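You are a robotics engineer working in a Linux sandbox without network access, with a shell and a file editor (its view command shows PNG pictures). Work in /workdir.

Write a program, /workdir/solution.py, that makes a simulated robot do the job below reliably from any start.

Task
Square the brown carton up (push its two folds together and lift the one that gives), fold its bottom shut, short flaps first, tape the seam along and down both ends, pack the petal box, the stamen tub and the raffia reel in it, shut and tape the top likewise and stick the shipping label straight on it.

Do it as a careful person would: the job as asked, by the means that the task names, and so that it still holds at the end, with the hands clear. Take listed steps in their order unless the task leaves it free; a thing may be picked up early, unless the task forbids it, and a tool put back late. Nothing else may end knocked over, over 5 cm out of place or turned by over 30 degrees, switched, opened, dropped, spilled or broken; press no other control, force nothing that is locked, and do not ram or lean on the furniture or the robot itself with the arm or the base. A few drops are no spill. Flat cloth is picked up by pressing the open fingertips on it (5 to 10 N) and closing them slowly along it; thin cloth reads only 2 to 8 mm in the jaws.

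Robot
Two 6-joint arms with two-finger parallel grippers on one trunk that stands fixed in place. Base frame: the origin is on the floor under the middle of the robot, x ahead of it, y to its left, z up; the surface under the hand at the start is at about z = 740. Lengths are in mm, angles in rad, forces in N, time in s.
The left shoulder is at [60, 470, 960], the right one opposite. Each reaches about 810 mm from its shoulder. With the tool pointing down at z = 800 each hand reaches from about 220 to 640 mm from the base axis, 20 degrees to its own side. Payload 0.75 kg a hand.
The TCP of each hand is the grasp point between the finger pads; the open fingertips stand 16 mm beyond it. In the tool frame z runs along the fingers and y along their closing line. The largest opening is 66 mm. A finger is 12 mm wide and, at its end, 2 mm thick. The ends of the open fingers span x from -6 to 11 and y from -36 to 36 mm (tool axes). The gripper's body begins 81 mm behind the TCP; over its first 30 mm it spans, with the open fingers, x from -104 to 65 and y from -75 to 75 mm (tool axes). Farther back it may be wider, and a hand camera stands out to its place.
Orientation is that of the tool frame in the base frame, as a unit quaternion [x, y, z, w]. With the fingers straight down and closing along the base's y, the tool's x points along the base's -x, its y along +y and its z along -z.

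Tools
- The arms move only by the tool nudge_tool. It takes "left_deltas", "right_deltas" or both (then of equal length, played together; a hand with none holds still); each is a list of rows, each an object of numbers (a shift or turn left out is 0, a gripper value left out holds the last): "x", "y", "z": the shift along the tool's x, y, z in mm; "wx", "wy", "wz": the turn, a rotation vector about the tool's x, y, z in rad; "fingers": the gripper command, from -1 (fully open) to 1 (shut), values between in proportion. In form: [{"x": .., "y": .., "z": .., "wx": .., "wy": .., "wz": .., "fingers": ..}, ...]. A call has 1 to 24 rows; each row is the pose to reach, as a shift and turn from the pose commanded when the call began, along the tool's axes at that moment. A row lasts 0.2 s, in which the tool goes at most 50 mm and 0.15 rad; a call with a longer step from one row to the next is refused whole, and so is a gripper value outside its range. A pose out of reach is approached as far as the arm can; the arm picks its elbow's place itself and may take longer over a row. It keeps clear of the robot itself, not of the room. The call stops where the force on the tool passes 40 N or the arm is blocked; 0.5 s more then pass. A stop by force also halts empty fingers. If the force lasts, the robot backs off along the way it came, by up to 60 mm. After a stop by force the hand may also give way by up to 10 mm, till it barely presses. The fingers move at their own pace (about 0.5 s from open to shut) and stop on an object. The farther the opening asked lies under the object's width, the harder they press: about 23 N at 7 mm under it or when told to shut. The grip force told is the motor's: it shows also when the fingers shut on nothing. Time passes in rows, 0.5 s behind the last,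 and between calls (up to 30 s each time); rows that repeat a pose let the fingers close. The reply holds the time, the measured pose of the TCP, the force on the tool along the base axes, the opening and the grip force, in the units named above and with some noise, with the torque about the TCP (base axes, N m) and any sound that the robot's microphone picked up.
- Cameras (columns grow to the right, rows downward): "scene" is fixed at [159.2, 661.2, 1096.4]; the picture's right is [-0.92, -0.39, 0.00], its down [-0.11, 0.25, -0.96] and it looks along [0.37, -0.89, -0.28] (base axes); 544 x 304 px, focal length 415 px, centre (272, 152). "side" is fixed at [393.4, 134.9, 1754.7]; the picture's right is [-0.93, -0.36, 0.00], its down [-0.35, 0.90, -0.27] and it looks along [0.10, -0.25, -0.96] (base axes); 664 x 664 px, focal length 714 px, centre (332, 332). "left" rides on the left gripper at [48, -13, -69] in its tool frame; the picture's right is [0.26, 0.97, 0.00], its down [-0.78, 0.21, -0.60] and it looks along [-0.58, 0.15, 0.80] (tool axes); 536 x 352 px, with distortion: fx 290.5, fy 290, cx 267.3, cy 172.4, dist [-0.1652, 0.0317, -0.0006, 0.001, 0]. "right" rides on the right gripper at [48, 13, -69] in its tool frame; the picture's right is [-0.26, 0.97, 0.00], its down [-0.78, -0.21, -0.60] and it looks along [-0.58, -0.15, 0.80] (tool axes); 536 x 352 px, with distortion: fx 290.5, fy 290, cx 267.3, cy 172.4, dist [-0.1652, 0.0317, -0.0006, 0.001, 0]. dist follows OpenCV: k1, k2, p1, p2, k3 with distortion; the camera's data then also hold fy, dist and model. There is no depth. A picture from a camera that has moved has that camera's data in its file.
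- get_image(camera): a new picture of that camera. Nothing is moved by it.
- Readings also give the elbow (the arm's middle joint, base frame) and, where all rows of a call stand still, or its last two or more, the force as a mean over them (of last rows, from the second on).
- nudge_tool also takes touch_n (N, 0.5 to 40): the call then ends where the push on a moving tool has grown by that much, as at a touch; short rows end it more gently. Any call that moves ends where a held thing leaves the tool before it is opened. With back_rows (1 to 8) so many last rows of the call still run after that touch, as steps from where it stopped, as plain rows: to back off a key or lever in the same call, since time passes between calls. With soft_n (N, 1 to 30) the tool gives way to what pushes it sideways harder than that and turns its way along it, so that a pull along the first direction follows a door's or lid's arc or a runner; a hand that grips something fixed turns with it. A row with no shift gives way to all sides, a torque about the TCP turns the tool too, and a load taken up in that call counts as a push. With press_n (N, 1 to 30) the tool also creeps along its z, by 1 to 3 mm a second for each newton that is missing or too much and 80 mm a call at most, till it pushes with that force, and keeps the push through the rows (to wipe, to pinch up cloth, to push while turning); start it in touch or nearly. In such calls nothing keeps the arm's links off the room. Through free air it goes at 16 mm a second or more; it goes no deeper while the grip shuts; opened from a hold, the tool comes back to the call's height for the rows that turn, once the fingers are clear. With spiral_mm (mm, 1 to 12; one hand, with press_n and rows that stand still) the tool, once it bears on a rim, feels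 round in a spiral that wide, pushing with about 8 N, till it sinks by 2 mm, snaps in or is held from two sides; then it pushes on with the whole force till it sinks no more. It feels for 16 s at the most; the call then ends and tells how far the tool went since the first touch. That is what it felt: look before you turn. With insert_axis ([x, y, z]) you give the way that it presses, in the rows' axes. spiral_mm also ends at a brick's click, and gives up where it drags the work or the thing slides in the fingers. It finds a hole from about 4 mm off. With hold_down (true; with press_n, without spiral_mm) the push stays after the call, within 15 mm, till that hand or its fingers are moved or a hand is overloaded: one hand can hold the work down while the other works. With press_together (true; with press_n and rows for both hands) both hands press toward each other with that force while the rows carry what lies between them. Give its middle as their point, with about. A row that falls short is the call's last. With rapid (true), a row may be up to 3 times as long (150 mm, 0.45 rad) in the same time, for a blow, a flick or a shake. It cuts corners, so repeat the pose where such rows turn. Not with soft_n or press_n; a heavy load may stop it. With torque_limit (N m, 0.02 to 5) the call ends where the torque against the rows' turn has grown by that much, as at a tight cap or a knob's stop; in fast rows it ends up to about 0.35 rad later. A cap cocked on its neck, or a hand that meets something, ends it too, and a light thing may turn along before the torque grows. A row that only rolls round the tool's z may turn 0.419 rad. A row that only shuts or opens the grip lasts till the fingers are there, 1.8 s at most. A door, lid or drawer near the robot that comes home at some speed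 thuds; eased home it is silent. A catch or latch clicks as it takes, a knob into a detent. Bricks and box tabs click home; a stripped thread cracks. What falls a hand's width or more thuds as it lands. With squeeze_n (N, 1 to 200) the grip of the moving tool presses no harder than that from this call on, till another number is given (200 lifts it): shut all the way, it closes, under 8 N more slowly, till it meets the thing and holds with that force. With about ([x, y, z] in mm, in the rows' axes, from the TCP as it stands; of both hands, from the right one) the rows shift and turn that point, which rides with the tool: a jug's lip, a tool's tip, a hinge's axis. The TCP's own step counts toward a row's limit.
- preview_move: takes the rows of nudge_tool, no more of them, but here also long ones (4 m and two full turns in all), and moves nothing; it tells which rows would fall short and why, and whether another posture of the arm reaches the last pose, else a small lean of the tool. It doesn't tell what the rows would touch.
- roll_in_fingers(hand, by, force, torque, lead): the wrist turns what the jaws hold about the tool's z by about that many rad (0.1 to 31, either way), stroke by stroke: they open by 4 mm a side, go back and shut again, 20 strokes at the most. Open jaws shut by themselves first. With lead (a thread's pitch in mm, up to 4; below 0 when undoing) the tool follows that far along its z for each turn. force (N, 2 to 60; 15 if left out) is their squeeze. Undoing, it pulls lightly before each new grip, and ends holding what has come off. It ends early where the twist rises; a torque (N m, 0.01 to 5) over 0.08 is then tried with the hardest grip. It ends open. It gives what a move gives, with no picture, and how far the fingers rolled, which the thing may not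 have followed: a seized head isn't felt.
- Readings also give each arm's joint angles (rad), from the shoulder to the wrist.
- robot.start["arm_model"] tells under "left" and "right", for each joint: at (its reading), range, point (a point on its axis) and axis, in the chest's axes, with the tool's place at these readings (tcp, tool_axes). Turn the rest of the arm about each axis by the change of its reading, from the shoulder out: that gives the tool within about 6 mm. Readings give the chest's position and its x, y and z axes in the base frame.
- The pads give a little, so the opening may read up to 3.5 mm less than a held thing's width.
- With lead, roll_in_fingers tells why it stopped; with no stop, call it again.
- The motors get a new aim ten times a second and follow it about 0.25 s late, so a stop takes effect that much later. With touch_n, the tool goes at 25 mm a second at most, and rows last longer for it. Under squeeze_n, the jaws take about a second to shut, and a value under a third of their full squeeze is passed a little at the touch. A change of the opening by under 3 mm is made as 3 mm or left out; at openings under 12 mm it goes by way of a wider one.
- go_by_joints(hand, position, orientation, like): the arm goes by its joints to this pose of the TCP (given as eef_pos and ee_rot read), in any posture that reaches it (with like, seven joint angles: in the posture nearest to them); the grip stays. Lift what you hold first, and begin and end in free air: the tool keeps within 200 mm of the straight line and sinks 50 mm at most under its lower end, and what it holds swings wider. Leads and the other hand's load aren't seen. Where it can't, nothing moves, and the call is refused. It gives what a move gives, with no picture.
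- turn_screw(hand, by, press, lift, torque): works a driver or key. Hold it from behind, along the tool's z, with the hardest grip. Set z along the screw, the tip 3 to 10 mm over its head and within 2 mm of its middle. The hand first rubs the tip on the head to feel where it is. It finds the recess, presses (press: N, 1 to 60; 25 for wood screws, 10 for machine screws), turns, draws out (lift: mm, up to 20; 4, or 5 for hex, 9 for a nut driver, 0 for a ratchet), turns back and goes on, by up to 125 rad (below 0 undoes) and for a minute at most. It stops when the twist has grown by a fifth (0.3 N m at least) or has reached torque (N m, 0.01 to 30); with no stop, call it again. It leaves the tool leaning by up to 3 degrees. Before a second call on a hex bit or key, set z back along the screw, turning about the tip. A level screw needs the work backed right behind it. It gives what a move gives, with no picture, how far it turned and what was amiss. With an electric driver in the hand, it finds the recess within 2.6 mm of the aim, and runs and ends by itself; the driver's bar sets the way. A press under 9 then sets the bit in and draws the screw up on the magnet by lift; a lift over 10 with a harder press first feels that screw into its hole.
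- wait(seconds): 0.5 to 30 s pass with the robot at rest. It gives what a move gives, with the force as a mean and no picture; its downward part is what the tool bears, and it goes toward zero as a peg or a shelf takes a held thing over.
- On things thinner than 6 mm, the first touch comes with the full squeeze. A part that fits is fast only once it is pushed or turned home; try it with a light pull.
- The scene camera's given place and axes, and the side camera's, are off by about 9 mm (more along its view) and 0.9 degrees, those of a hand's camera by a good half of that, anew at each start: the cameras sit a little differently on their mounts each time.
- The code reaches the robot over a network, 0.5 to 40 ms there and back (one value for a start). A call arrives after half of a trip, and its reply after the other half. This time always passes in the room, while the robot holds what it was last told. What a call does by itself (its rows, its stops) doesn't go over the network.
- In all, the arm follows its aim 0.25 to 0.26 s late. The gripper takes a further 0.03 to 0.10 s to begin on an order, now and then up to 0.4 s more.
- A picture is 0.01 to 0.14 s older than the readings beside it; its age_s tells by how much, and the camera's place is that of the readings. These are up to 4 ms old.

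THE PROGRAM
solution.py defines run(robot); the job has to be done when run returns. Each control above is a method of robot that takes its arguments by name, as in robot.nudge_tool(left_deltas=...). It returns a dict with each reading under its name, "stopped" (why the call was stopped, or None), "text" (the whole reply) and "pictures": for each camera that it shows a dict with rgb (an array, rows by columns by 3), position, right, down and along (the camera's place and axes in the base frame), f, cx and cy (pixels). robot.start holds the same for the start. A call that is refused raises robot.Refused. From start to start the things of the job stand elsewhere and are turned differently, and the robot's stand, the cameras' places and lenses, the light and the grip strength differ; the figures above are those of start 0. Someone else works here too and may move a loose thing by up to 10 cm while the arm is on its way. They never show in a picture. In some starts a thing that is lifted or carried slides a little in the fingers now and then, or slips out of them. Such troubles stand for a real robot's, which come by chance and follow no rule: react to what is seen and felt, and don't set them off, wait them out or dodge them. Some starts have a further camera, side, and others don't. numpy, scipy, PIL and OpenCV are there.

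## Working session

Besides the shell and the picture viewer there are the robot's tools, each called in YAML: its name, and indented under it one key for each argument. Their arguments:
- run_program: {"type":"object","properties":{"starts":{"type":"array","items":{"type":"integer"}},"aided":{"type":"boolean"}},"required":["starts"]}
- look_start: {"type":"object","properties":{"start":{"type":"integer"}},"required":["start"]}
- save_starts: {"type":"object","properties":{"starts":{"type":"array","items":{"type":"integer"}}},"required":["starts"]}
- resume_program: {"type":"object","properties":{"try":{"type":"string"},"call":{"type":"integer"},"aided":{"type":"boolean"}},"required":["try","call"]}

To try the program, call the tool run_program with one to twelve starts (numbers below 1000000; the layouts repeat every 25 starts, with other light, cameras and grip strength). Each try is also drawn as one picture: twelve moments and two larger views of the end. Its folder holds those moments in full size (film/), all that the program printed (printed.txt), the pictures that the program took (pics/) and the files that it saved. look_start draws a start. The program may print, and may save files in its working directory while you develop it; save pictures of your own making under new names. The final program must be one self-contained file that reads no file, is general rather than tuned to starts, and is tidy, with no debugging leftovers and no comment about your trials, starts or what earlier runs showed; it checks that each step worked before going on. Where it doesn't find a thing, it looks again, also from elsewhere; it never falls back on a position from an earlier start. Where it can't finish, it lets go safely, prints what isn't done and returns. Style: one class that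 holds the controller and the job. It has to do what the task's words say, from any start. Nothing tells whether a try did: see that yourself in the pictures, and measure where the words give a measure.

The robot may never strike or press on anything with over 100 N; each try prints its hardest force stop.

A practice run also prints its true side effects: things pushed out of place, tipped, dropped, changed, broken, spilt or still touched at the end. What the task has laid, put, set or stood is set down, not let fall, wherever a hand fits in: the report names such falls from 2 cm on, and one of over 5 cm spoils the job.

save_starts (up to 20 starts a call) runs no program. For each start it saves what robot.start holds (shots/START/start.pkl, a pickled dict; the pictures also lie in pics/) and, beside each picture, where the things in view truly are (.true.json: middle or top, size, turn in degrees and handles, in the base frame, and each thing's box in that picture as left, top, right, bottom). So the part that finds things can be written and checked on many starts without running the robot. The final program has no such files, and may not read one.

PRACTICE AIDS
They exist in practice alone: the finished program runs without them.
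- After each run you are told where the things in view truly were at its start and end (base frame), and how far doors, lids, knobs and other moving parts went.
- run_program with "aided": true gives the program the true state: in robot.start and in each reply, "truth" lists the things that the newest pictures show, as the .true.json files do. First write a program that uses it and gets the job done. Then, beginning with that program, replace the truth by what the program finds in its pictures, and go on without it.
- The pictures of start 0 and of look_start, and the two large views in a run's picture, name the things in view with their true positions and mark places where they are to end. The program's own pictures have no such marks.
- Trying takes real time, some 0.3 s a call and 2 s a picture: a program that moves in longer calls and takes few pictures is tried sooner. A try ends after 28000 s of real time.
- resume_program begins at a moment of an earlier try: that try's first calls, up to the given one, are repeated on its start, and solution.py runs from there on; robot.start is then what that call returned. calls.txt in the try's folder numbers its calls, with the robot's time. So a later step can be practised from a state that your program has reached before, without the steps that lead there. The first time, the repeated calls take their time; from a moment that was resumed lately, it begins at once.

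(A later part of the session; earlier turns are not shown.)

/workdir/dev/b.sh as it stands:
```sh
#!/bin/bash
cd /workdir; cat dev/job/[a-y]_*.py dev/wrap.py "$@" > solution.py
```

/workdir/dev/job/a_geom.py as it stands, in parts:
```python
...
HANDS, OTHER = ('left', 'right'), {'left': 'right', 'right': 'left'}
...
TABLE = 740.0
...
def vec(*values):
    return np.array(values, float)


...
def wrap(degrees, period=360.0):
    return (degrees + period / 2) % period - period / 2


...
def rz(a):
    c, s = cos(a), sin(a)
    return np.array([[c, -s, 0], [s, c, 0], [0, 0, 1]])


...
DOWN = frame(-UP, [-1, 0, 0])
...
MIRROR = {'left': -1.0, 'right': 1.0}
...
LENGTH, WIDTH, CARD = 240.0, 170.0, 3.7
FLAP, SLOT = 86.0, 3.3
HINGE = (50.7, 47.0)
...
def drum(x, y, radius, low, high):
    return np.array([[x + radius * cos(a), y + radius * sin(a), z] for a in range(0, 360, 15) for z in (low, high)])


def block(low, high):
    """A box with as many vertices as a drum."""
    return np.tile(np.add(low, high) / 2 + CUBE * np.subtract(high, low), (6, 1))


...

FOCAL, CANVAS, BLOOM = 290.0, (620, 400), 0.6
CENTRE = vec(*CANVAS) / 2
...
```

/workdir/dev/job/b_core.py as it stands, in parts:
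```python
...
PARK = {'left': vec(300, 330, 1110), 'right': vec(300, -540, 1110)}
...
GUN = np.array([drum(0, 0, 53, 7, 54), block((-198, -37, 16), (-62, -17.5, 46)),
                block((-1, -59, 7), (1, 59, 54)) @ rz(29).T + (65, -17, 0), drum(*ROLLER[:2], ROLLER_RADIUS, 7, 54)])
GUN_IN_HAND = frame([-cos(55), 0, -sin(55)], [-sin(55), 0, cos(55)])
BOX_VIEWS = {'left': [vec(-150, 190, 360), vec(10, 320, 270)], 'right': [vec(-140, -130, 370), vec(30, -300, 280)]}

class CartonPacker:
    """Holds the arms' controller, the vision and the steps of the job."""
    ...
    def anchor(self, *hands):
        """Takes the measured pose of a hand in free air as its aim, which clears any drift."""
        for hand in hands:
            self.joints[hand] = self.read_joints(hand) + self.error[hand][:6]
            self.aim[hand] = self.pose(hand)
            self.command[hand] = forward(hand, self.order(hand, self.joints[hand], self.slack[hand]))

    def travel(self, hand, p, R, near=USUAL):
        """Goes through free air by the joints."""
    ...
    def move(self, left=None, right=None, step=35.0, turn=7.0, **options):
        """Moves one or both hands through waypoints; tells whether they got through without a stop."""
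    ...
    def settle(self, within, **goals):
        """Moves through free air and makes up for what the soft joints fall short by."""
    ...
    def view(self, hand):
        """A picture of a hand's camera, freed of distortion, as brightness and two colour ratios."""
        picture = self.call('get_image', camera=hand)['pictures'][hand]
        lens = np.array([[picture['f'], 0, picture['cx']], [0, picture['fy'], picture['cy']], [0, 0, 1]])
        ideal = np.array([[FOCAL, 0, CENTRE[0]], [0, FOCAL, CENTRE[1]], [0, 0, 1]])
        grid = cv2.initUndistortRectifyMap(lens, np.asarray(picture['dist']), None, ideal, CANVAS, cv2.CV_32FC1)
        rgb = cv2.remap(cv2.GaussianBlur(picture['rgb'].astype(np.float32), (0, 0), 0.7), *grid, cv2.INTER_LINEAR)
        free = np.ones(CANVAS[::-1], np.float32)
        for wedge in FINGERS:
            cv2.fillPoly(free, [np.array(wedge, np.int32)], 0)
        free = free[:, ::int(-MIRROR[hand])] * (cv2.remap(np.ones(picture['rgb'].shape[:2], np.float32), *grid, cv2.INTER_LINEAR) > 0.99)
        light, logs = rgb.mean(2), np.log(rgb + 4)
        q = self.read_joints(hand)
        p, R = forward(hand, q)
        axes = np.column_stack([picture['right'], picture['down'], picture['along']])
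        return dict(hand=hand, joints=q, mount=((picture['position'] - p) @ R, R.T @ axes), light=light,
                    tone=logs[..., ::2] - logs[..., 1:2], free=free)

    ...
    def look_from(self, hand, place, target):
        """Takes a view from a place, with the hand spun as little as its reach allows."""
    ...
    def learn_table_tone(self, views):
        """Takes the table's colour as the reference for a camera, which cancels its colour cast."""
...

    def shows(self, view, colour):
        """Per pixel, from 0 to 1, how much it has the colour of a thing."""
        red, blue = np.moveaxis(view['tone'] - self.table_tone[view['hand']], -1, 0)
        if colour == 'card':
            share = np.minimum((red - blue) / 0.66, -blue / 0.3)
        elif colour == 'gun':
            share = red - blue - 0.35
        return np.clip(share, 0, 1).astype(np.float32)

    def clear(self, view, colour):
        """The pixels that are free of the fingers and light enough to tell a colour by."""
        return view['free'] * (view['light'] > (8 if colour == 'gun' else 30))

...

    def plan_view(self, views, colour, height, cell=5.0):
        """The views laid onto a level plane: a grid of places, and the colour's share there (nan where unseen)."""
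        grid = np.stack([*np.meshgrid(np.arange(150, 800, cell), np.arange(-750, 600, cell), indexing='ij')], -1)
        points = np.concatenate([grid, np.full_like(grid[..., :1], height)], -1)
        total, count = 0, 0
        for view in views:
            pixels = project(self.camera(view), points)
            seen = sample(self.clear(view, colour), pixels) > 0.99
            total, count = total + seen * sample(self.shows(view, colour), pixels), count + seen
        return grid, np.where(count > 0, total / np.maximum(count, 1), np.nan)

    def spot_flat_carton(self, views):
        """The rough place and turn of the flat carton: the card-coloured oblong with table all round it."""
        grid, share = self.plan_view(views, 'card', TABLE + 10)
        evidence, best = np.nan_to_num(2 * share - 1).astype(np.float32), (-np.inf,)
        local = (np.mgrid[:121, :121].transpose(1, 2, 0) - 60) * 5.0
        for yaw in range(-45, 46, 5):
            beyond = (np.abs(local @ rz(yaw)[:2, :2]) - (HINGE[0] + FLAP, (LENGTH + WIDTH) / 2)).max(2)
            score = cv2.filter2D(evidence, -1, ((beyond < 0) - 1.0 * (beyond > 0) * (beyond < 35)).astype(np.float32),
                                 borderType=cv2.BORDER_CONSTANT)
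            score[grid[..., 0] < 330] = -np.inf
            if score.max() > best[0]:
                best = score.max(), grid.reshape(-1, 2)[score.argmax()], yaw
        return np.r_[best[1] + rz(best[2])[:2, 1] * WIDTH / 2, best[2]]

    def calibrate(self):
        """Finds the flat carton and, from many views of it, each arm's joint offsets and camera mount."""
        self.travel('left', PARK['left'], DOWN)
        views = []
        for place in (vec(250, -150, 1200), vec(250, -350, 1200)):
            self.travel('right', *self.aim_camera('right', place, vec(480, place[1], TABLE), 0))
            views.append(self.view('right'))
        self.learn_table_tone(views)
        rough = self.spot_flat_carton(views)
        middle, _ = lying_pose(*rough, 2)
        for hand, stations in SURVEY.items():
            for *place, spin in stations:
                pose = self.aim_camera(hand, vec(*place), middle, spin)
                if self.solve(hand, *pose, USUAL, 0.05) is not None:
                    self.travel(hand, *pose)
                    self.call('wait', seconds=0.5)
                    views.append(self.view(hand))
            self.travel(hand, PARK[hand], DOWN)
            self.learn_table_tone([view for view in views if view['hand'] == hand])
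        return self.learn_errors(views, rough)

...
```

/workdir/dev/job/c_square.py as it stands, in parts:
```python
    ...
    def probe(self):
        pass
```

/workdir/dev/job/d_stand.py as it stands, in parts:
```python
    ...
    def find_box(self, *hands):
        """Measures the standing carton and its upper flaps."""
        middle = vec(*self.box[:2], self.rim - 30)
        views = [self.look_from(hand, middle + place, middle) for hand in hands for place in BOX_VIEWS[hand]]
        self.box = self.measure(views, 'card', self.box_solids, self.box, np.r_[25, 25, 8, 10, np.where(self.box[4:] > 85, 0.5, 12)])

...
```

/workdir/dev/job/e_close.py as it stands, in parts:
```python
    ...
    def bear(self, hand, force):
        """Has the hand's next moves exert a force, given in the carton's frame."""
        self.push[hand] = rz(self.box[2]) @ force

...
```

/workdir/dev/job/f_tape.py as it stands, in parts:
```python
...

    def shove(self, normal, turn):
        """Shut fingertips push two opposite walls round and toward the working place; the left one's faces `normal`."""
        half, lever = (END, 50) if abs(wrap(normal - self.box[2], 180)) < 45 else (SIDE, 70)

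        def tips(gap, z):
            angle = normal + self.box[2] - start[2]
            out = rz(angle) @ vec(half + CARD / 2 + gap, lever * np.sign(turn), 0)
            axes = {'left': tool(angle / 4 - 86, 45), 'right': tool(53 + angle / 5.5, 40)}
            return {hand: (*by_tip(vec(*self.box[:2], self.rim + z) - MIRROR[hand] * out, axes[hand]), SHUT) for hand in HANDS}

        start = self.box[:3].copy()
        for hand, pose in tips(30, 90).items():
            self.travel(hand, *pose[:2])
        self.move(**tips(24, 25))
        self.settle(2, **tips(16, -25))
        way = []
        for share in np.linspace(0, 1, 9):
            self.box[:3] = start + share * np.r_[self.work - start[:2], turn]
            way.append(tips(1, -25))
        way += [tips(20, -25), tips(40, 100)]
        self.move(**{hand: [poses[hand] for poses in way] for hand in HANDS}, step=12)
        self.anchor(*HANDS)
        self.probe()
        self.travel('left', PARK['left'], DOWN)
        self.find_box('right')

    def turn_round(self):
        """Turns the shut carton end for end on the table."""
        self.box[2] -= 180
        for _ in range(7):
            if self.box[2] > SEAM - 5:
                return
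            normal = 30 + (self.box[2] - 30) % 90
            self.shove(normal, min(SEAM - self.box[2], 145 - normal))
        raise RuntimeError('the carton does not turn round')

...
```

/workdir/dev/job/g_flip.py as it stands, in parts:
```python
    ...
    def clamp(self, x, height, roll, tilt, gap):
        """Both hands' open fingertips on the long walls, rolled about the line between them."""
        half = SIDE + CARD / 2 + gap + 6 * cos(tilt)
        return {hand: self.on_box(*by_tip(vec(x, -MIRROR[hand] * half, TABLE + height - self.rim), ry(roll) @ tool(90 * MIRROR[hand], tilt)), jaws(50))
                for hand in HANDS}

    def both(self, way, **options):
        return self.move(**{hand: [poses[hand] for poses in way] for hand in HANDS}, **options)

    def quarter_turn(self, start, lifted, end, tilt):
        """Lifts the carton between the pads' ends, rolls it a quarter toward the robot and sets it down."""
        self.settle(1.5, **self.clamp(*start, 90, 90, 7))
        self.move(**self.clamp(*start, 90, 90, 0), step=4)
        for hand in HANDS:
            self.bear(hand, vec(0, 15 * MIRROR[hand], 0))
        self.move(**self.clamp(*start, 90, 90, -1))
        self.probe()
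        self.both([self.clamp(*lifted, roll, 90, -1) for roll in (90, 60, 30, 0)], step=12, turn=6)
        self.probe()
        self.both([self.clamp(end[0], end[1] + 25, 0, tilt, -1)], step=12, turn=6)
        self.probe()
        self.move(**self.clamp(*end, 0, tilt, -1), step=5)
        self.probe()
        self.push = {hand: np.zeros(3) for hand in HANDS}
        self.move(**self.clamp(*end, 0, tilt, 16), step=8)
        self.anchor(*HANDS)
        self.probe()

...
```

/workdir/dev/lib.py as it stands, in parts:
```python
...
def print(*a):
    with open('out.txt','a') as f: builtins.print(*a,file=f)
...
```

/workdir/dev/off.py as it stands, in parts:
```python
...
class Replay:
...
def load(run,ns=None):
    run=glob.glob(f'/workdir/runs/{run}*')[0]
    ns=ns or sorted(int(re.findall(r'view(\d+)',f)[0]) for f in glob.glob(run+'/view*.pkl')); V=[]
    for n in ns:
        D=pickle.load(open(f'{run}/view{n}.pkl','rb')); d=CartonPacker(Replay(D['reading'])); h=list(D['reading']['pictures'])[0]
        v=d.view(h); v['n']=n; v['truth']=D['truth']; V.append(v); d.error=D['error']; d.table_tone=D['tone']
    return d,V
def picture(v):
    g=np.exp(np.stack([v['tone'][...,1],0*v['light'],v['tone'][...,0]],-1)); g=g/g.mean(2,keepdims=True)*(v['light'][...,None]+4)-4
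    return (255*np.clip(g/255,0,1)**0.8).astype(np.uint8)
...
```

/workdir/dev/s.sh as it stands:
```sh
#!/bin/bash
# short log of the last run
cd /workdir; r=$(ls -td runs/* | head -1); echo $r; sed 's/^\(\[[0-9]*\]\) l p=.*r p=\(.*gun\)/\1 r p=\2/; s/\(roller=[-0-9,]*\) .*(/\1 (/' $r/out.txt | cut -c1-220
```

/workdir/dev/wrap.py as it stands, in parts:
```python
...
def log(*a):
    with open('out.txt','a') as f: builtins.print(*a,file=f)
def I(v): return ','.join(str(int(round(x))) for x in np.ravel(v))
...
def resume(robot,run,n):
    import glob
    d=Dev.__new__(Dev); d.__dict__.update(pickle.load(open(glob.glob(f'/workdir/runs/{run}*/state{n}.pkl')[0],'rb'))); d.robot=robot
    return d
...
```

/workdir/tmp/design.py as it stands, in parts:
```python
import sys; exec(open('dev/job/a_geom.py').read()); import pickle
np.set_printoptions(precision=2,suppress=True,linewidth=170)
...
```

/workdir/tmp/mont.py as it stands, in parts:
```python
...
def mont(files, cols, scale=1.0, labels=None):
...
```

View /workdir/tmp/a.png

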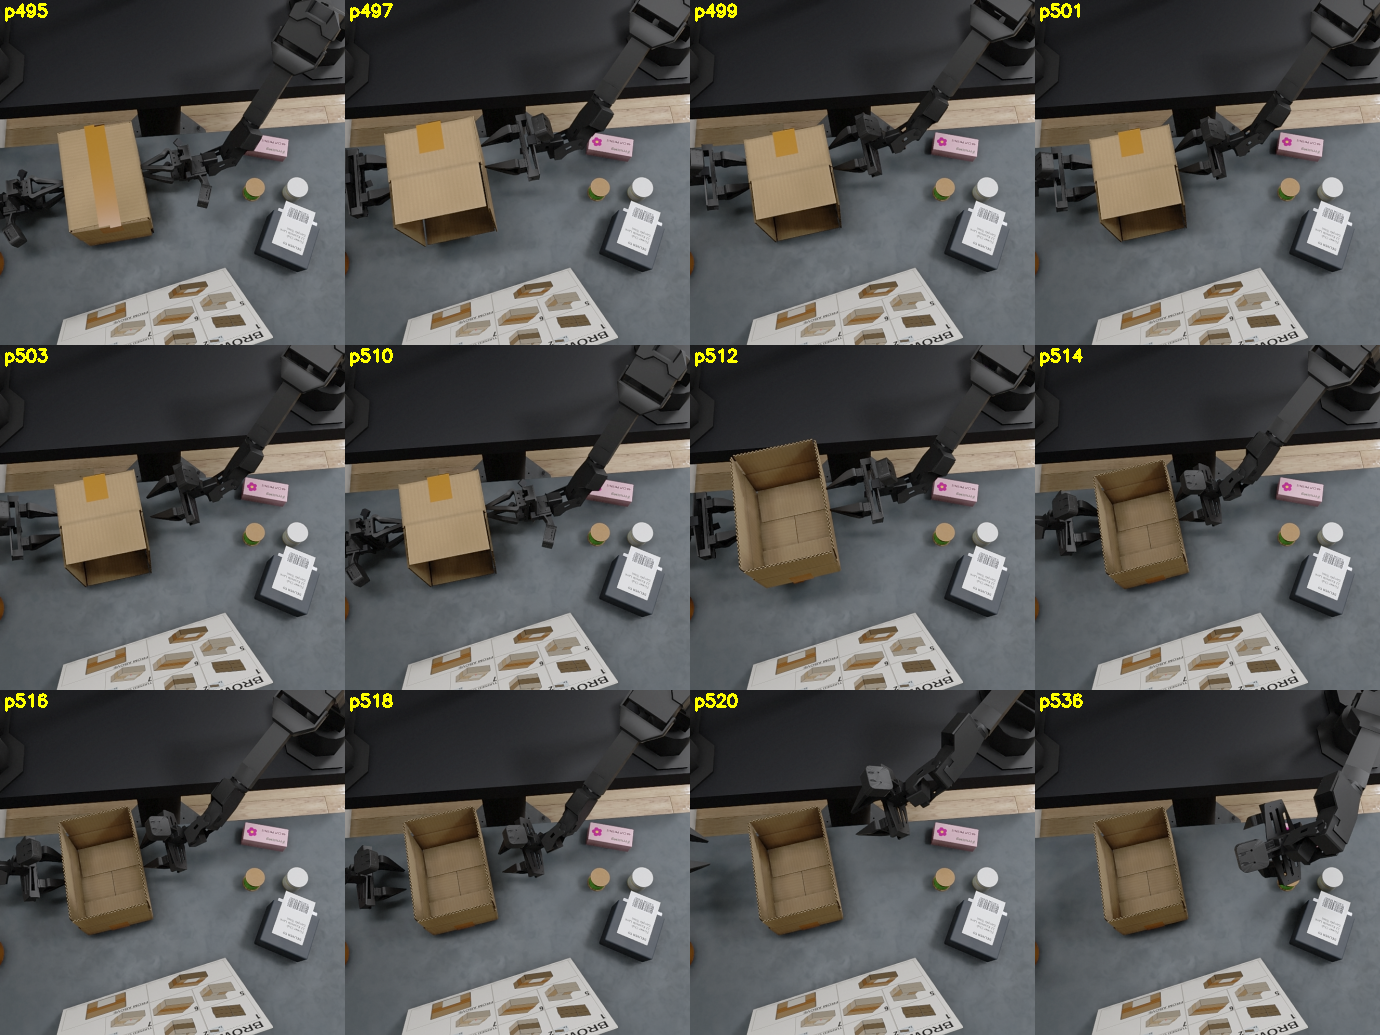

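```bash
cd /workdir; python3 - <<'E'
p='dev/job/g_flip.py'; s=open(p).read()
a=s.index("    def quarter_turn")
s=s[:a]+'''    def quarter_turn(self, start, lifted, end):
        """Lifts the carton between the pads' ends, which grip only while level, rolls it a quarter and sets it down."""
        self.settle(1.5, **self.clamp(*start, 90, 90, 7))
        self.move(**self.clamp(*start, 90, 90, 0), step=4)
        for hand in HANDS:
            self.bear(hand, vec(0, 15 * MIRROR[hand], 0))
        self.move(**self.clamp(*start, 90, 90, -1))
        self.both([self.clamp(*lifted, roll, 90, -1) for roll in (90, 60, 30, 0)] + [self.clamp(end[0], end[1] + 15, 0, 84, -1)], step=12, turn=6)
        self.probe()
        self.move(**self.clamp(*end, 0, 84, -1), step=4)
        self.probe()
        self.push = {hand: np.zeros(3) for hand in HANDS}
        self.move(**self.clamp(*end, 0, 84, 12), step=8)
        self.anchor(*HANDS)

    def turn_over(self):
        """Turns the carton onto its end wall and from there onto its bottom, midway between the goods and the gun."""
        self.shove(self.box[2] + 90, 10 - self.box[2], vec(self.work[0], np.clip(self.gun[1] + 340, -200, -140)))
        for hand, pose in self.clamp(0, 290, 90, 90, 50).items():
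            self.travel(hand, *pose[:2], vec(0, 0, 1, 2, 1, -1))
        self.move(**self.clamp(0, 160, 90, 90, 25))
        self.quarter_turn((0, 145), (-10, 215), (-35, 123))
        self.both([self.clamp(-20, 160, 0, 90, 16), self.clamp(0, 160, 90, 90, 16)])
        self.quarter_turn((0, 156), (-20, 200), (-32, 78))
        self.both([self.clamp(-32, 130, 0, 70, 30), self.clamp(-32, 270, 0, 50, 60)], step=20)
        self.anchor(*HANDS)
        self.rim = TABLE + 2 * HINGE[0] + CARD / 2
        self.box[3:] = 180 - self.box[3], 0, 0, 0, 0
'''
open(p,'w').write(s)
p='dev/job/f_tape.py'; s=open(p).read()
s=s.replace("def shove(self, normal, turn):","def shove(self, normal, turn, place):").replace("round and toward the working place;","round and toward a place;").replace("np.r_[self.work - start[:2], turn]","np.r_[place - start[:2], turn]").replace("145 - normal))","145 - normal), self.work)")
open(p,'w').write(s)
E
cat > dev/f5.py <<'E'
def main(robot):
    d=resume(robot,'096_start9',471); d.box[4:]=90; d.gun=d.gun-(0,60,0)
    d.turn_over(); d.probe(); d.travel('left',PARK['left'],DOWN); d.find_box('right'); d.probe()
    for pl,t in (((300,120,1080),(450,200,760)),((320,330,1080),(450,260,760)),((420,220,1000),(560,300,815)),((500,330,960),(560,308,815)),((380,300,930),(442,235,770))):
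        d.look_from('left',vec(*pl),vec(*t))
E
bash dev/b.sh dev/f5.py;  python3 dev/mock.py 096_start9 471
```

```text
mock ok
```

resume_program:
  try: "096_start9"
  call: 471
  aided: true

```text
start 9: the program ran to its end; ended at 595 s after 76 calls; force stops 0; side effects: none; picture: runs/101_start9/film.png
truly, at the start (base frame, mm): brown carton middle [433.0, -36.0, 742.0], turned -104.0 degrees; petal box middle [319.0, 286.0, 760.0], turned -106.0 degrees; brown carton inside top [390.0, -25.0, 828.0], turned -104.0 degrees; stamen tub middle [453.0, 343.0, 769.0], turned -90.0 degrees; raffia reel middle [442.0, 235.0, 765.0], turned -84.0 degrees; shipping label middle [560.0, 308.0, 815.0], turned -118.0 degrees; brown carton left bottom flap middle [354.0, 19.0, 749.0], turned to 0.0 degrees (shut 90.0, open 0.0); brown carton front bottom flap middle [342.0, -14.0, 742.0], turned to 0.0 degrees (shut 90.0, open 0.0); brown carton left wall middle [441.0, -2.0, 749.0], turned to 2.0 degrees (shut 90.0, open 0.0); brown carton back bottom flap middle [302.0, -179.0, 752.0], turned to 0.0 degrees (shut 90.0, open 0.0); brown carton back wall middle [393.0, -201.0, 752.0], turned to 178.0 degrees (shut 90.0, open 0.0); brown carton left top flap middle [529.0, -23.0, 749.0], turned to 0.0 degrees (shut 90.0, open 0.0); brown carton front top flap middle [524.0, -58.0, 742.0], turned to 0.0 degrees (shut 90.0, open 0.0); brown carton back top flap middle [484.0, -223.0, 752.0], turned to 0.0 degrees (shut 90.0, open 0.0); label feeder middle [583.0, 296.0, 777.0], turned -118.0 degrees; carton leaflet middle [776.0, -47.0, 873.0], turned -77.0 degrees
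truly, at the end (base frame, mm): brown carton middle [417.0, -279.0, 792.0], turned -174.0 degrees; petal box middle [319.0, 286.0, 760.0], turned -106.0 degrees; brown carton inside top [407.0, -193.0, 748.0], turned -174.0 degrees; stamen tub middle [453.0, 343.0, 769.0], turned -90.0 degrees; raffia reel middle [442.0, 235.0, 765.0], turned -84.0 degrees; shipping label middle [560.0, 308.0, 815.0], turned -118.0 degrees; label feeder middle [583.0, 296.0, 777.0], turned -118.0 degrees; brown carton front top flap middle [417.0, -279.0, 886.0], turned to 0.3 degrees (shut 90.0, open 0.0); red tape gun middle [547.0, -496.0, 769.0], turned 9.0 degrees; brown carton right top flap middle [283.0, -207.0, 882.0], turned to 0.4 degrees (shut 90.0, open 0.0); brown carton left top flap middle [525.0, -180.0, 882.0], turned to 0.2 degrees (shut 90.0, open 0.0); brown carton front bottom flap middle [412.0, -236.0, 742.0], turned to 90.1 degrees (shut 90.0, open 0.0); brown carton right wall middle [283.0, -207.0, 792.0], turned to 87.8 degrees (shut 90.0, open 0.0); brown carton left wall middle [525.0, -180.0, 792.0], turned to 87.8 degrees (shut 90.0, open 0.0); brown carton back top flap middle [391.0, -108.0, 886.0], turned to 0.5 degrees (shut 90.0, open 0.0); brown carton back wall middle [391.0, -108.0, 792.0], turned to 92.2 degrees (shut 90.0, open 0.0)
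truly, parts that move: brown carton left bottom flap turns from 90 (shut) to 0 (open) degrees: 0 at the start, 0 to 90 on the way, 89.9 at the end; brown carton front bottom flap turns from 90 (shut) to 0 (open) degrees: 0 at the start, 0 to 90.3 on the way, 90.1 at the end; brown carton left wall turns from 90 (shut) to 0 (open) degrees: 2 at the start, 2 to 87.8 on the way, 87.8 at the end; brown carton back bottom flap turns from 90 (shut) to 0 (open) degrees: 0 at the start, 0 to 90.3 on the way, 90.1 at the end; brown carton back wall turns from 90 (shut) to 0 (open) degrees: 178 at the start, 92.2 to 178 on the way, 92.2 at the end; brown carton left top flap turns from 90 (shut) to 0 (open) degrees: 0 at the start, -0.2 to 0.2 on the way, 0.2 at the end; brown carton front top flap turns from 90 (shut) to 0 (open) degrees: 0 at the start, 0 to 0.3 on the way, 0.3 at the end; brown carton back top flap turns from 90 (shut) to 0 (open) degrees: 0 at the start, 0 to 0.6 on the way, 0.5 at the end
```

```bash
cd /workdir; bash dev/s.sh; r=$(ls -td runs/* | head -1); python3 - <<E
import cv2,glob,sys; sys.path.insert(0,'tmp'); from mont import mont
fs=sorted(glob.glob('$r/pics/*left*.png'))[-5:]
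cv2.imwrite('tmp/a.png',mont([cv2.imread(f) for f in fs],2,1.3,[f[-12:] for f in fs]))
E
```

```text
runs/101_start9
[482] l p=327,-63,1036 e=0,0,0 F=0,1,-5 r p=508,-316,1040 e=0,0,0 F=0,0,-4 w 88 B 90 90 90 90 T 0 1 ? 0 (410,-281,876 8 90)
  seen card [ 402.2 -189.5    7.9   87.    90.    90.    90.    90. ] [0.4 0.5 0.4 0.5 0.5 0.5 0.5 0.5] 149 60
[503] l p=348,-94,883 e=-5,-3,4 F=-1,9,2 r p=380,-297,881 e=-1,1,1 F=7,-11,0 w=49.9 w 88 B 90 90 90 90 T 0 0 -0 0 (381,-283,876 -90 89)
[505] l p=347,-95,870 e=-6,-4,5 F=-6,17,4 r p=381,-298,867 e=-1,0,3 F=-4,-12,6 w 88 B 90 90 90 90 T 0 0 0 0 (381,-283,864 -67 89)
[517] l p=350,-95,840 e=-6,-4,6 F=-8,20,4 w=51.0 r p=389,-298,838 e=4,0,3 F=0,-13,3 w=50.2 w 88 B 90 90 90 90 T 0 0 0 0 (416,-279,803 -174 88)
[519] l p=351,-95,826 e=-5,-4,7 F=-8,23,6 w=51.0 r p=391,-298,827 e=7,-1,7 F=-2,-15,12 w 88 B 90 90 90 90 T 0 0 ? 0 (417,-280,792 -173 89)
[522] l p=348,-32,1022 e=0,0,0 F=0,0,-4 r p=394,-355,1016 e=0,0,0 F=0,2,-5 w 88 B 90 90 90 90 T 0 0 0 0 (417,-279,792 -174 90)
  seen card [ 406.5 -189.2    6.2   91.5   -2.2    1.9    1.9    0. ] [ 0.5  0.5  0.3  0.4  1.5  0.7  0.4 12. ] 123 66
[531] l p=299,332,1111 e=-1,2,1 F=2,-2,2 r p=435,-435,1030 e=-1,0,2 F=-8,3,-1 w 88 B 90 ? 90 90 T 0 0 0 0 (417,-279,792 -174 90)
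```

View /workdir/tmp/a.png

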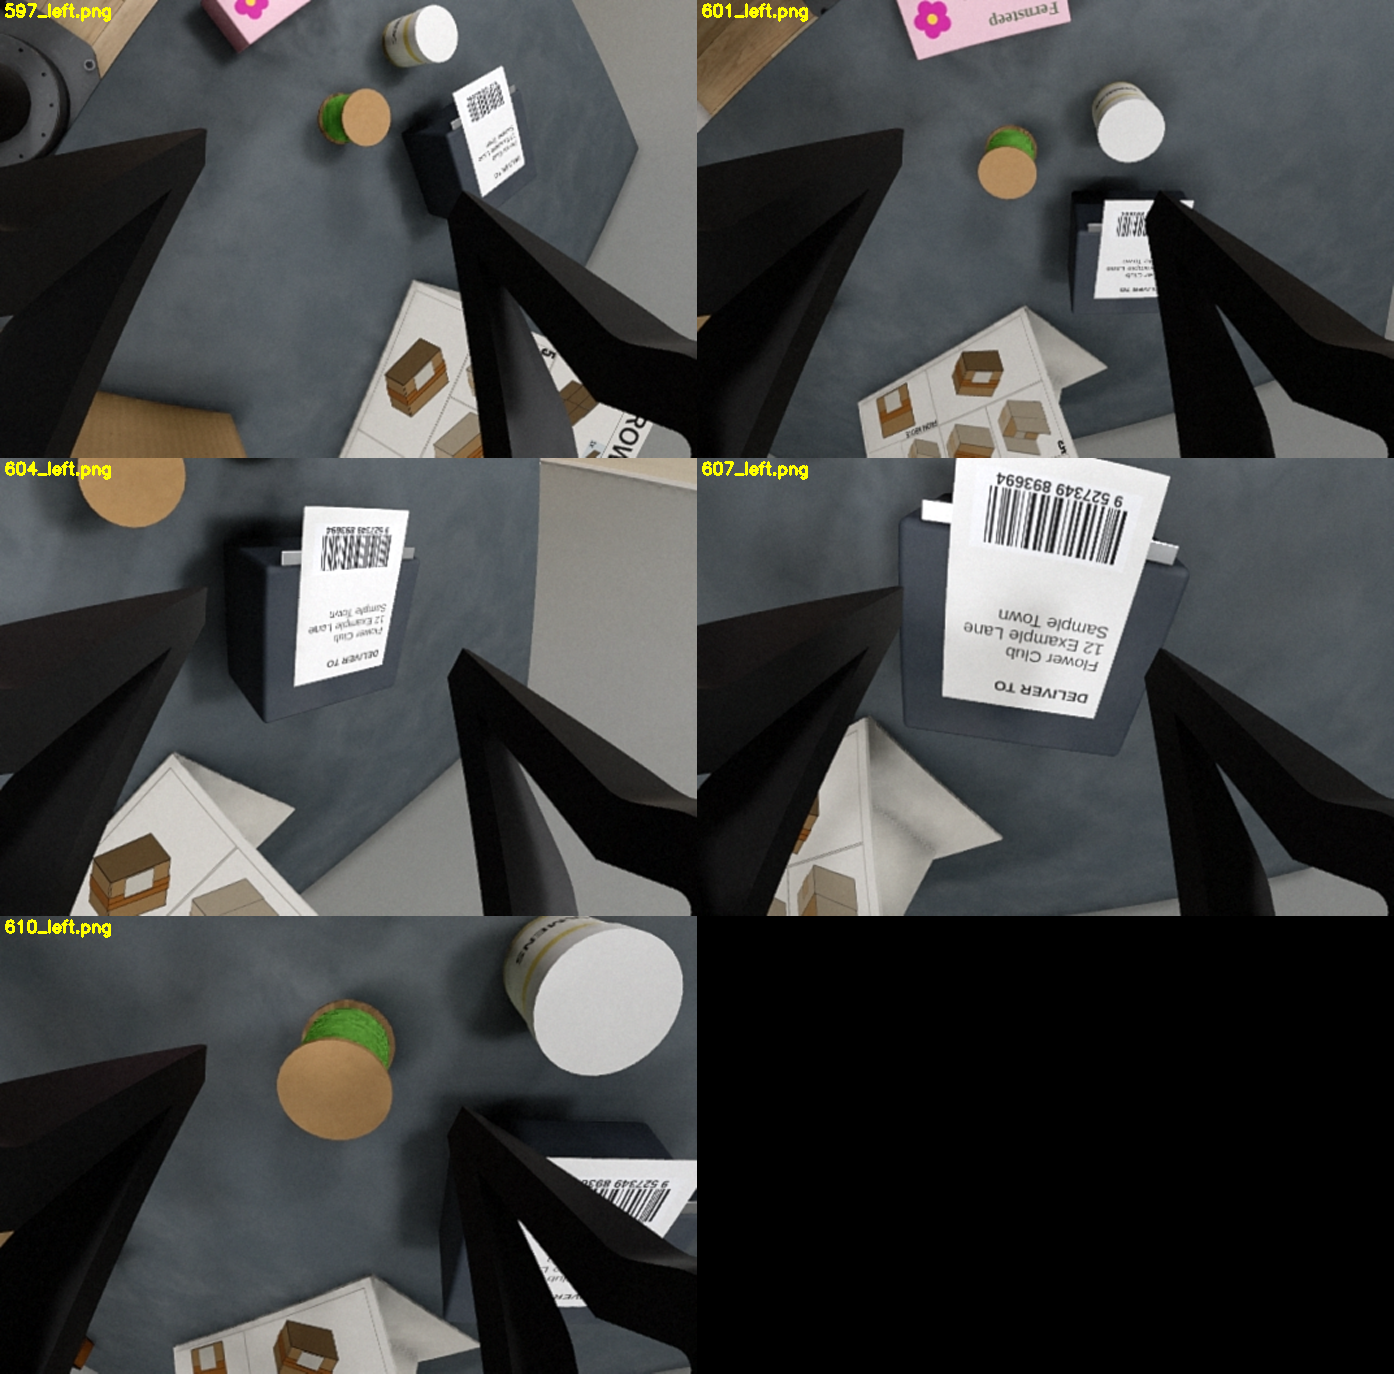

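```bash
cd /workdir; ls shots/3 shots/3/pics; python3 - <<'E'
import cv2,glob,sys,pickle; sys.path.insert(0,'tmp'); from mont import mont
ims=[pickle.load(open(f'shots/{k}/start.pkl','rb'))['pictures']['left']['rgb'][:,:,::-1].copy() for k in range(30)]
cv2.imwrite('tmp/a.png',mont(ims,5,0.52,[str(k) for k in range(30)]))
E
```

```text
shots/3:
pics
start.pkl

shots/3/pics:
000_left.json
000_left.png
000_left.true.json
000_right.json
000_right.png
000_right.true.json
000_scene.json
000_scene.png
000_scene.true.json
000_side.json
000_side.png
000_side.true.json
```

View /workdir/tmp/a.png

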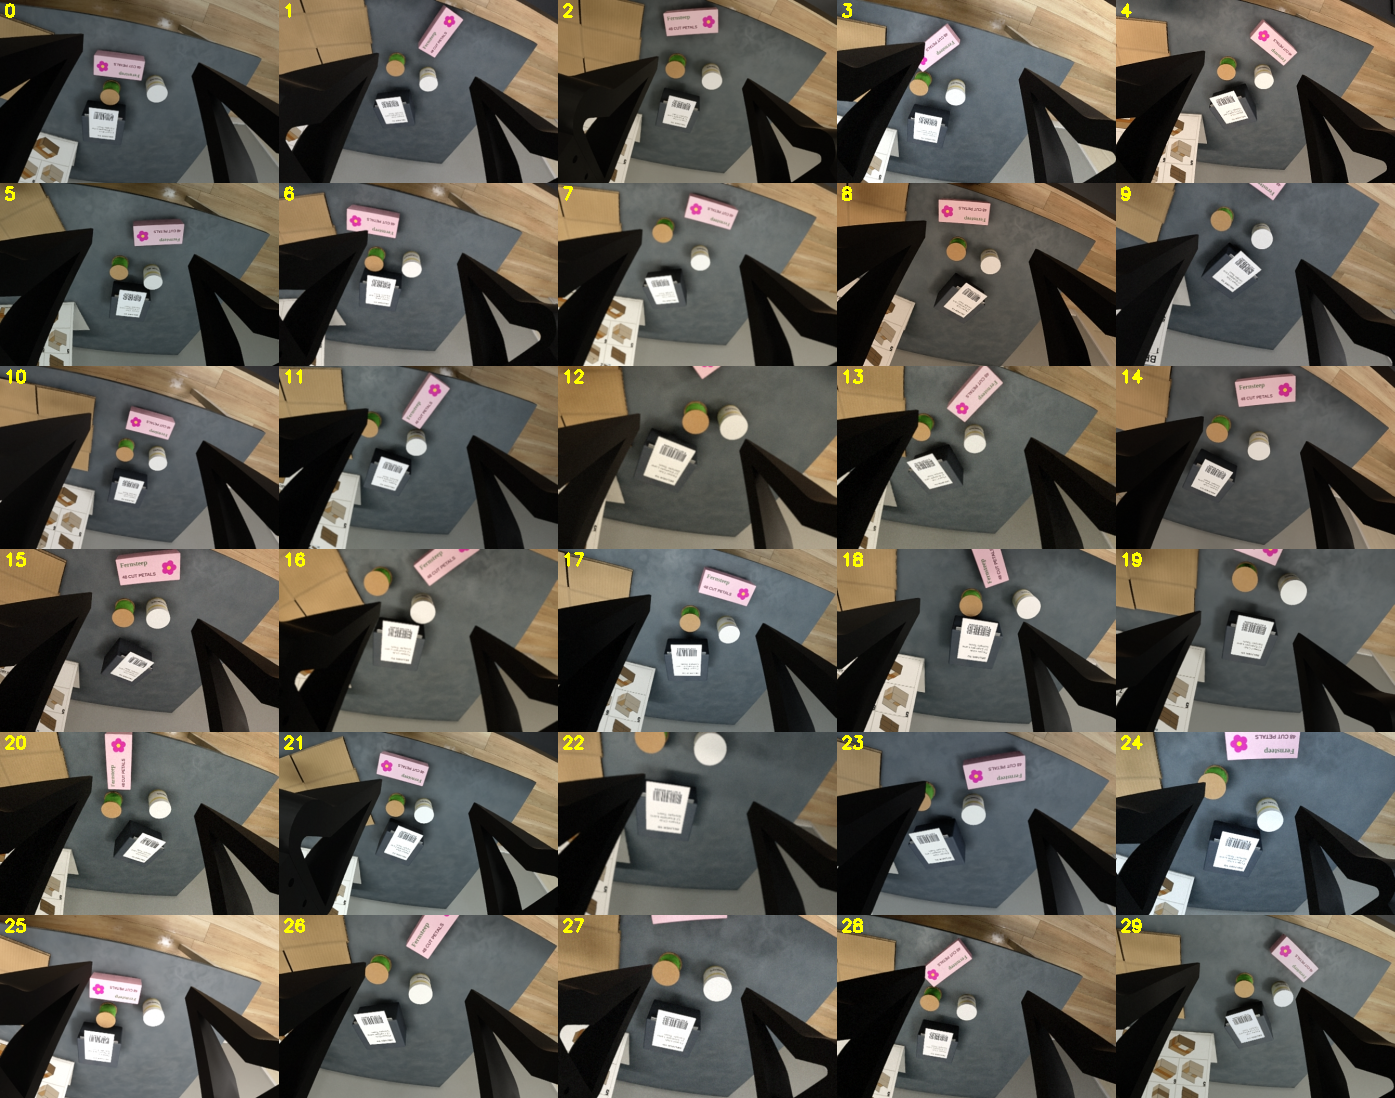

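```bash
cd /workdir; cat > tmp/o3.py <<'E'
import pickle,json,numpy as np,cv2
rows=[]
for k in range(30):
    im=cv2.GaussianBlur(pickle.load(open(f'shots/{k}/start.pkl','rb'))['pictures']['left']['rgb'].astype(np.float32),(0,0),.7)
    T=json.load(open(f'shots/{k}/pics/000_left.true.json')); T=T if isinstance(T,list) else T.get('things',T); T={t['name']:t for t in T}
    L=im.mean(2); g=np.log(im+4); tone=g[...,::2]-g[...,1:2]
    m=(L>35)&(L<140)&(np.abs(tone-(-.07,0)).max(2)<.18); m[300:]=0; m[:,:200]=0; m[:,370:]=0
    tt=np.median(tone[m],0); tl=np.median(L[m]); o=f'{k} L{tl:.0f} ({np.percentile(L[m],98)/tl:.2f})'
    for n in('petal box','stamen tub','raffia reel','shipping label'):
        if n not in T: o+=' | -'; continue
        l,t,r,b=[max(0,int(v)) for v in T[n]['box']]; l_=L[t:b,l:r].ravel(); c=(tone[t:b,l:r]-tt).reshape(-1,2)
        if not len(l_): continue
        s=l_>0.85*np.percentile(l_,92); o+=' | %.1f %.2f %.2f'%(np.median(l_[s])/tl,*np.median(c[s],0))
        if n[0]=='r':
            s=c[:,0]+c[:,1]<-.6
            if s.any(): o+=' g%.1f %.2f %.2f'%(np.median(l_[s])/tl,*np.median(c[s],0))
    if k%2 or k==0: print(o)
E
python3 tmp/o3.py
```

```text
0 L80 (1.44) | 2.3 0.22 0.02 | 2.5 0.07 -0.04 | 1.5 0.30 -0.41 g0.6 -0.44 -1.20 | 2.6 0.07 -0.03
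1 L84 (1.59) | 2.6 0.24 0.01 | 2.8 0.08 -0.06 | 1.7 0.30 -0.41 g0.8 -0.36 -1.13 | 2.9 0.07 -0.05
3 L108 (1.18) | 2.3 0.18 -0.00 | 2.3 0.08 -0.06 | 1.6 0.29 -0.37 g0.8 -0.38 -1.06 | 2.3 0.09 -0.06
5 L78 (1.48) | 2.4 0.23 0.03 | 2.6 0.08 -0.03 | 1.7 0.30 -0.39 g0.6 -0.46 -1.29 | 2.8 0.07 -0.02
7 L99 (1.31) | 2.2 0.18 0.04 | 2.5 0.04 -0.01 | 1.5 0.27 -0.38 g0.6 -0.32 -1.21 | 2.5 0.04 0.01
9 L82 (1.51) | 2.6 0.24 0.02 | 2.8 0.07 -0.05 | 1.7 0.30 -0.42 g1.0 -0.21 -0.95 | 2.9 0.07 -0.04
11 L83 (1.27) | 2.5 0.23 0.02 | 2.7 0.08 -0.04 | 1.7 0.30 -0.40 g0.6 -0.47 -1.21 | 2.8 0.08 -0.03
13 L91 (1.21) | 2.3 0.18 0.04 | 2.5 0.06 -0.01 | 1.6 0.27 -0.38 g0.6 -0.45 -1.24 | 2.6 0.05 0.01
15 L82 (1.34) | 2.6 0.21 0.04 | 2.8 0.04 -0.03 | 1.8 0.29 -0.40 g0.9 -0.41 -1.17 | 2.8 0.04 -0.02
17 L97 (1.37) | 2.4 0.24 -0.00 | 2.6 0.10 -0.06 | 1.7 0.30 -0.37 g0.7 -0.44 -1.15 | 2.6 0.10 -0.06
19 L77 (1.26) | 2.6 0.23 0.03 | 2.9 0.06 -0.03 | 1.7 0.29 -0.41 g0.5 -0.15 -1.16 | 3.0 0.05 -0.02
21 L90 (1.21) | 2.4 0.24 0.02 | 2.7 0.08 -0.04 | 1.7 0.31 -0.40 g0.7 -0.37 -1.17 | 2.8 0.11 -0.04
23 L88 (1.22) | 2.3 0.24 -0.02 | 2.5 0.09 -0.08 | 1.6 0.31 -0.39 g0.9 -0.40 -0.99 | 2.6 0.09 -0.08
25 L127 (1.10) | 2.0 0.06 0.01 | 2.0 0.04 -0.02 | 1.4 0.25 -0.36 g0.6 -0.36 -1.05 | 2.0 0.04 -0.02
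27 L95 (1.18) | 2.4 0.23 0.02 | 2.6 0.07 -0.04 | 1.6 0.30 -0.40 g0.7 -0.42 -1.19 | 2.7 0.06 -0.02
29 L97 (1.19) | 2.1 0.15 0.04 | 2.3 0.04 0.01 | 1.5 0.24 -0.35 g0.5 -0.42 -1.31 | 2.3 0.04 0.02
```

```bash
cd /workdir; python3 - <<'E'
p='dev/job/b_core.py'; s=open(p).read()
s=s.replace("""BOX_VIEWS =""","""# Each thing's colour, its solids, and the upright prism round it: half length, half width, rounding and height.
THINGS = {'raffia reel': ('card', np.array([drum(0, 0, 24, 0, 3), drum(0, 0, 19, 3, 48), drum(0, 0, 24, 48, 51)]), (0, 0, 24, 51)),
          'stamen tub': ('white', np.array([drum(0, 0, 26.5, 0, 58)]), (0, 0, 26.5, 58)),
          'petal box': ('pink', np.array([block((-60, -26, 0), (60, 26, 40))]), (60, 26, 0, 40)),
          'label': ('white', np.array([block((-57, -38, 74.5), (57, 38, 75.5))]), (57, 38, 0, 75)),
          'tape gun': ('gun', GUN, (0, 0, 53, 54))}
GOODS = ('raffia reel', 'stamen tub', 'petal box')
BOX_VIEWS =""")
s=s.replace("""        return dict(hand=hand, joints=q, mount=((picture['position'] - p) @ R, R.T @ axes), light=light,
                    tone=logs[..., ::2] - logs[..., 1:2], free=free)""","""        return dict(hand=hand, joints=q, mount=((picture['position'] - p) @ R, R.T @ axes), light=light,
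                    tone=logs[..., ::2] - logs[..., 1:2], free=free)""")
a=s.index("    def shows("); b=s.index("    def clear(")
s=s[:a]+'''    def shows(self, view, colour):
        """Per pixel, from 0 to 1, how much it has the colour of a thing."""
        red, blue = np.moveaxis(view['tone'] - self.table_tone[view['hand']], -1, 0)
        card = np.clip(np.minimum((red - blue) / 0.66, -blue / 0.3), 0, 1)
        if colour in ('card', 'gun'):
            return (card if colour == 'card' else np.clip(red - blue - 0.35, 0, 1)).astype(np.float32)
        table = (np.hypot(red, blue) < 0.05) & (view['light'] > 35) & (view['light'] < 160) & (view['free'] > 0)
        bright = view['light'] / (np.median(view['light'][table]) if table.any() else 90) - 1.2
        pale, pink = np.clip(np.minimum(bright, 2 - 2.5 * card), 0, 1), np.clip(np.minimum(red + blue - 0.07, red - 0.07) / 0.12, 0, 1)
        return (np.maximum(pink, 0.75 * pale) if colour == 'pink' else pale * (1 - pink)).astype(np.float32)

'''+s[b:]
a=s.index("    def spot_flat_carton("); b=s.index("    def calibrate(")
s=s[:a]+'''    def spot(self, views, colour, solids, height, yaws, where):
        """The place and turn, among those `where` allows, at which a shape has its colour with none round it, and how well."""
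        grid, share = self.plan_view(views, colour, TABLE + height)
        evidence, best = np.nan_to_num(2 * share - 1).astype(np.float32), (-np.inf,)
        reach = int(np.hypot(solids[..., 0], solids[..., 1]).max() / CELL) + 8
        for yaw in yaws:
            inside = np.zeros((2 * reach + 1,) * 2, np.uint8)
            for corners in np.round(16 * ((solids @ rz(yaw).T)[..., 1::-1] / CELL + reach)).astype(np.int32):
                cv2.fillConvexPoly(inside, cv2.convexHull(corners), 1, shift=4)
            ring = cv2.dilate(inside, cv2.getStructuringElement(cv2.MORPH_ELLIPSE, (11, 11))) - inside
            score = cv2.filter2D(evidence, -1, (inside / inside.sum() - ring / ring.sum()).astype(np.float32) / 2, borderType=cv2.BORDER_CONSTANT)
            score[~where(*np.moveaxis(grid, -1, 0))] = -np.inf
            if score.max() > best[0]:
                best = score.max(), np.r_[grid.reshape(-1, 2)[score.argmax()], yaw]
        return best[::-1]

    def spot_flat_carton(self, views):
        half = vec(HINGE[0] + FLAP, (LENGTH + WIDTH) / 2, 0)
        (x, y, yaw), _ = self.spot(views, 'card', block(-half, half)[None], 10, range(-45, 46, 5), lambda x, y: x > 330)
        return vec(x, y, yaw) + rz(yaw)[:, 1] * WIDTH / 2

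'''+s[b:]
s=s.replace("def plan_view(self, views, colour, height, cell=5.0):","def plan_view(self, views, colour, height):").replace("np.arange(150, 800, cell), np.arange(-750, 600, cell)","np.arange(150, 800, CELL), np.arange(-800, 600, CELL)")
open(p,'w').write(s)
p='dev/job/a_geom.py'; s=open(p).read()
s=s.replace("FOCAL, CANVAS, BLOOM = 290.0, (620, 400), 0.6","FOCAL, CANVAS, BLOOM, CELL = 290.0, (620, 400), 0.6, 4.0")
open(p,'w').write(s)
E
cat > tmp/o3.py <<'E'
exec(open('/workdir/dev/off.py').read())
import time
L=pickle.load(open('/workdir/tmp/layouts.pkl','rb'))
for k in range(30):
    st=pickle.load(open(f'/workdir/shots/{k}/start.pkl','rb')); d=CartonPacker(Replay(st)); v=d.view('left'); d.learn_table_tone([v]); o=f'{k}'; E=[]
    for n,t in zip((*GOODS,'label'),(*GOODS,'shipping label')):
        c,sol,pr=THINGS[n]; x,sc=d.spot([v],c,sol,pr[3],range(-90,90,10) if pr[0] else [0],lambda x,y:(x>270)&(x<720)&(y>-60))
        e=x[:2]-L[k%25][t]['centre'][:2]; o+=f' | {I(e)} {sc:.2f}'+(f" y{wrap(x[2]-L[k%25][t]['yaw']+90*(n=='label'),180):.0f}" if pr[0] else '')
    print(o)
E
python3 tmp/o3.py
```

```text
0 | -9,-8 0.62 | 13,-5 0.86 | 4,-10 0.59 y7 | 59,-8 0.67 y-2
1 | -17,-3 0.72 | -13,-6 0.82 | -8,0 0.84 y-5 | -20,-6 0.74 y-5
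2 | 1,9 0.74 | 9,9 0.86 | 7,14 0.85 y-1 | 5,1 0.76 y0
3 | -199,55 0.36 | 17,-21 0.84 | 3,-13 0.54 y-2 | 41,-33 0.72 y0
4 | 2,-19 0.67 | 1,-21 0.85 | 1,-21 0.75 y-4 | 7,-16 0.77 y-4
5 | -33,3 0.63 | -12,4 0.73 | -15,-4 0.79 y5 | -8,10 0.72 y-1
6 | -17,-20 0.45 | -20,-26 0.78 | -24,-21 0.73 y-2 | -24,-24 0.73 y-1
7 | -25,-5 0.67 | -19,-9 0.85 | -22,-11 0.82 y3 | -13,-3 0.72 y0
8 | 22,0 0.72 | 30,4 0.90 | 16,4 0.90 y-3 | 51,-5 0.66 y2
9 | 4,-7 0.81 | 17,-11 0.89 | 291,22 0.40 y76 | 18,-16 0.82 y-2
10 | 3,17 0.69 | 7,21 0.84 | -1,20 0.75 y0 | 11,17 0.81 y0
11 | -106,-86 0.30 | -19,3 0.84 | -17,-7 0.88 y2 | -16,8 0.74 y3
12 | -13,-4 0.69 | -8,-5 0.74 | 252,15 0.39 y-63 | -15,-7 0.73 y0
13 | 26,39 0.33 | -17,-23 0.87 | -18,-20 0.77 y-5 | -19,-28 0.64 y3
14 | -22,-4 0.55 | 18,-14 0.86 | 9,11 0.87 y-11 | 3,-33 0.71 y-12
15 | -39,13 0.73 | -32,9 0.80 | -30,15 0.77 y-1 | -60,16 0.60 y-1
16 | -1,15 0.78 | 1,11 0.74 | 1,2 0.57 y0 | 3,16 0.77 y-1
17 | -2,6 0.67 | -1,8 0.76 | -8,2 0.84 y3 | 9,9 0.70 y-3
18 | 3,2 0.74 | -3,-1 0.72 | 9,-2 0.53 y7 | 7,2 0.80 y-2
19 | -1,7 0.85 | -1,7 0.87 | 218,72 0.41 y-82 | -5,7 0.79 y0
20 | -34,7 0.72 | -36,0 0.80 | -28,2 0.82 y0 | -58,5 0.62 y8
21 | 4,7 0.66 | 12,7 0.84 | 7,6 0.83 y2 | 21,8 0.76 y3
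22 | -15,-7 0.60 | -23,-7 0.80 | 223,-35 0.43 y-71 | -23,1 0.72 y0
23 | 39,53 0.31 | -4,-7 0.85 | -9,-6 0.82 y-7 | -7,-15 0.70 y0
24 | -10,-8 0.56 | -7,-14 0.77 | 3,-20 0.59 y5 | -4,-11 0.74 y6
25 | -5,-4 0.61 | 21,-1 0.79 | 8,-6 0.44 y7 | 59,-4 0.62 y-2
26 | -29,1 0.55 | -9,-10 0.85 | -4,-4 0.60 y-5 | -12,-14 0.67 y-5
27 | -11,9 0.69 | 5,1 0.81 | 283,46 0.37 y69 | -3,-3 0.74 y0
28 | 21,-21 0.60 | 21,-21 0.92 | 7,-17 0.70 y-2 | 45,-29 0.68 y0
29 | -14,-23 0.64 | 1,-21 0.78 | -3,-29 0.65 y-4 | 7,-16 0.68 y-4
```

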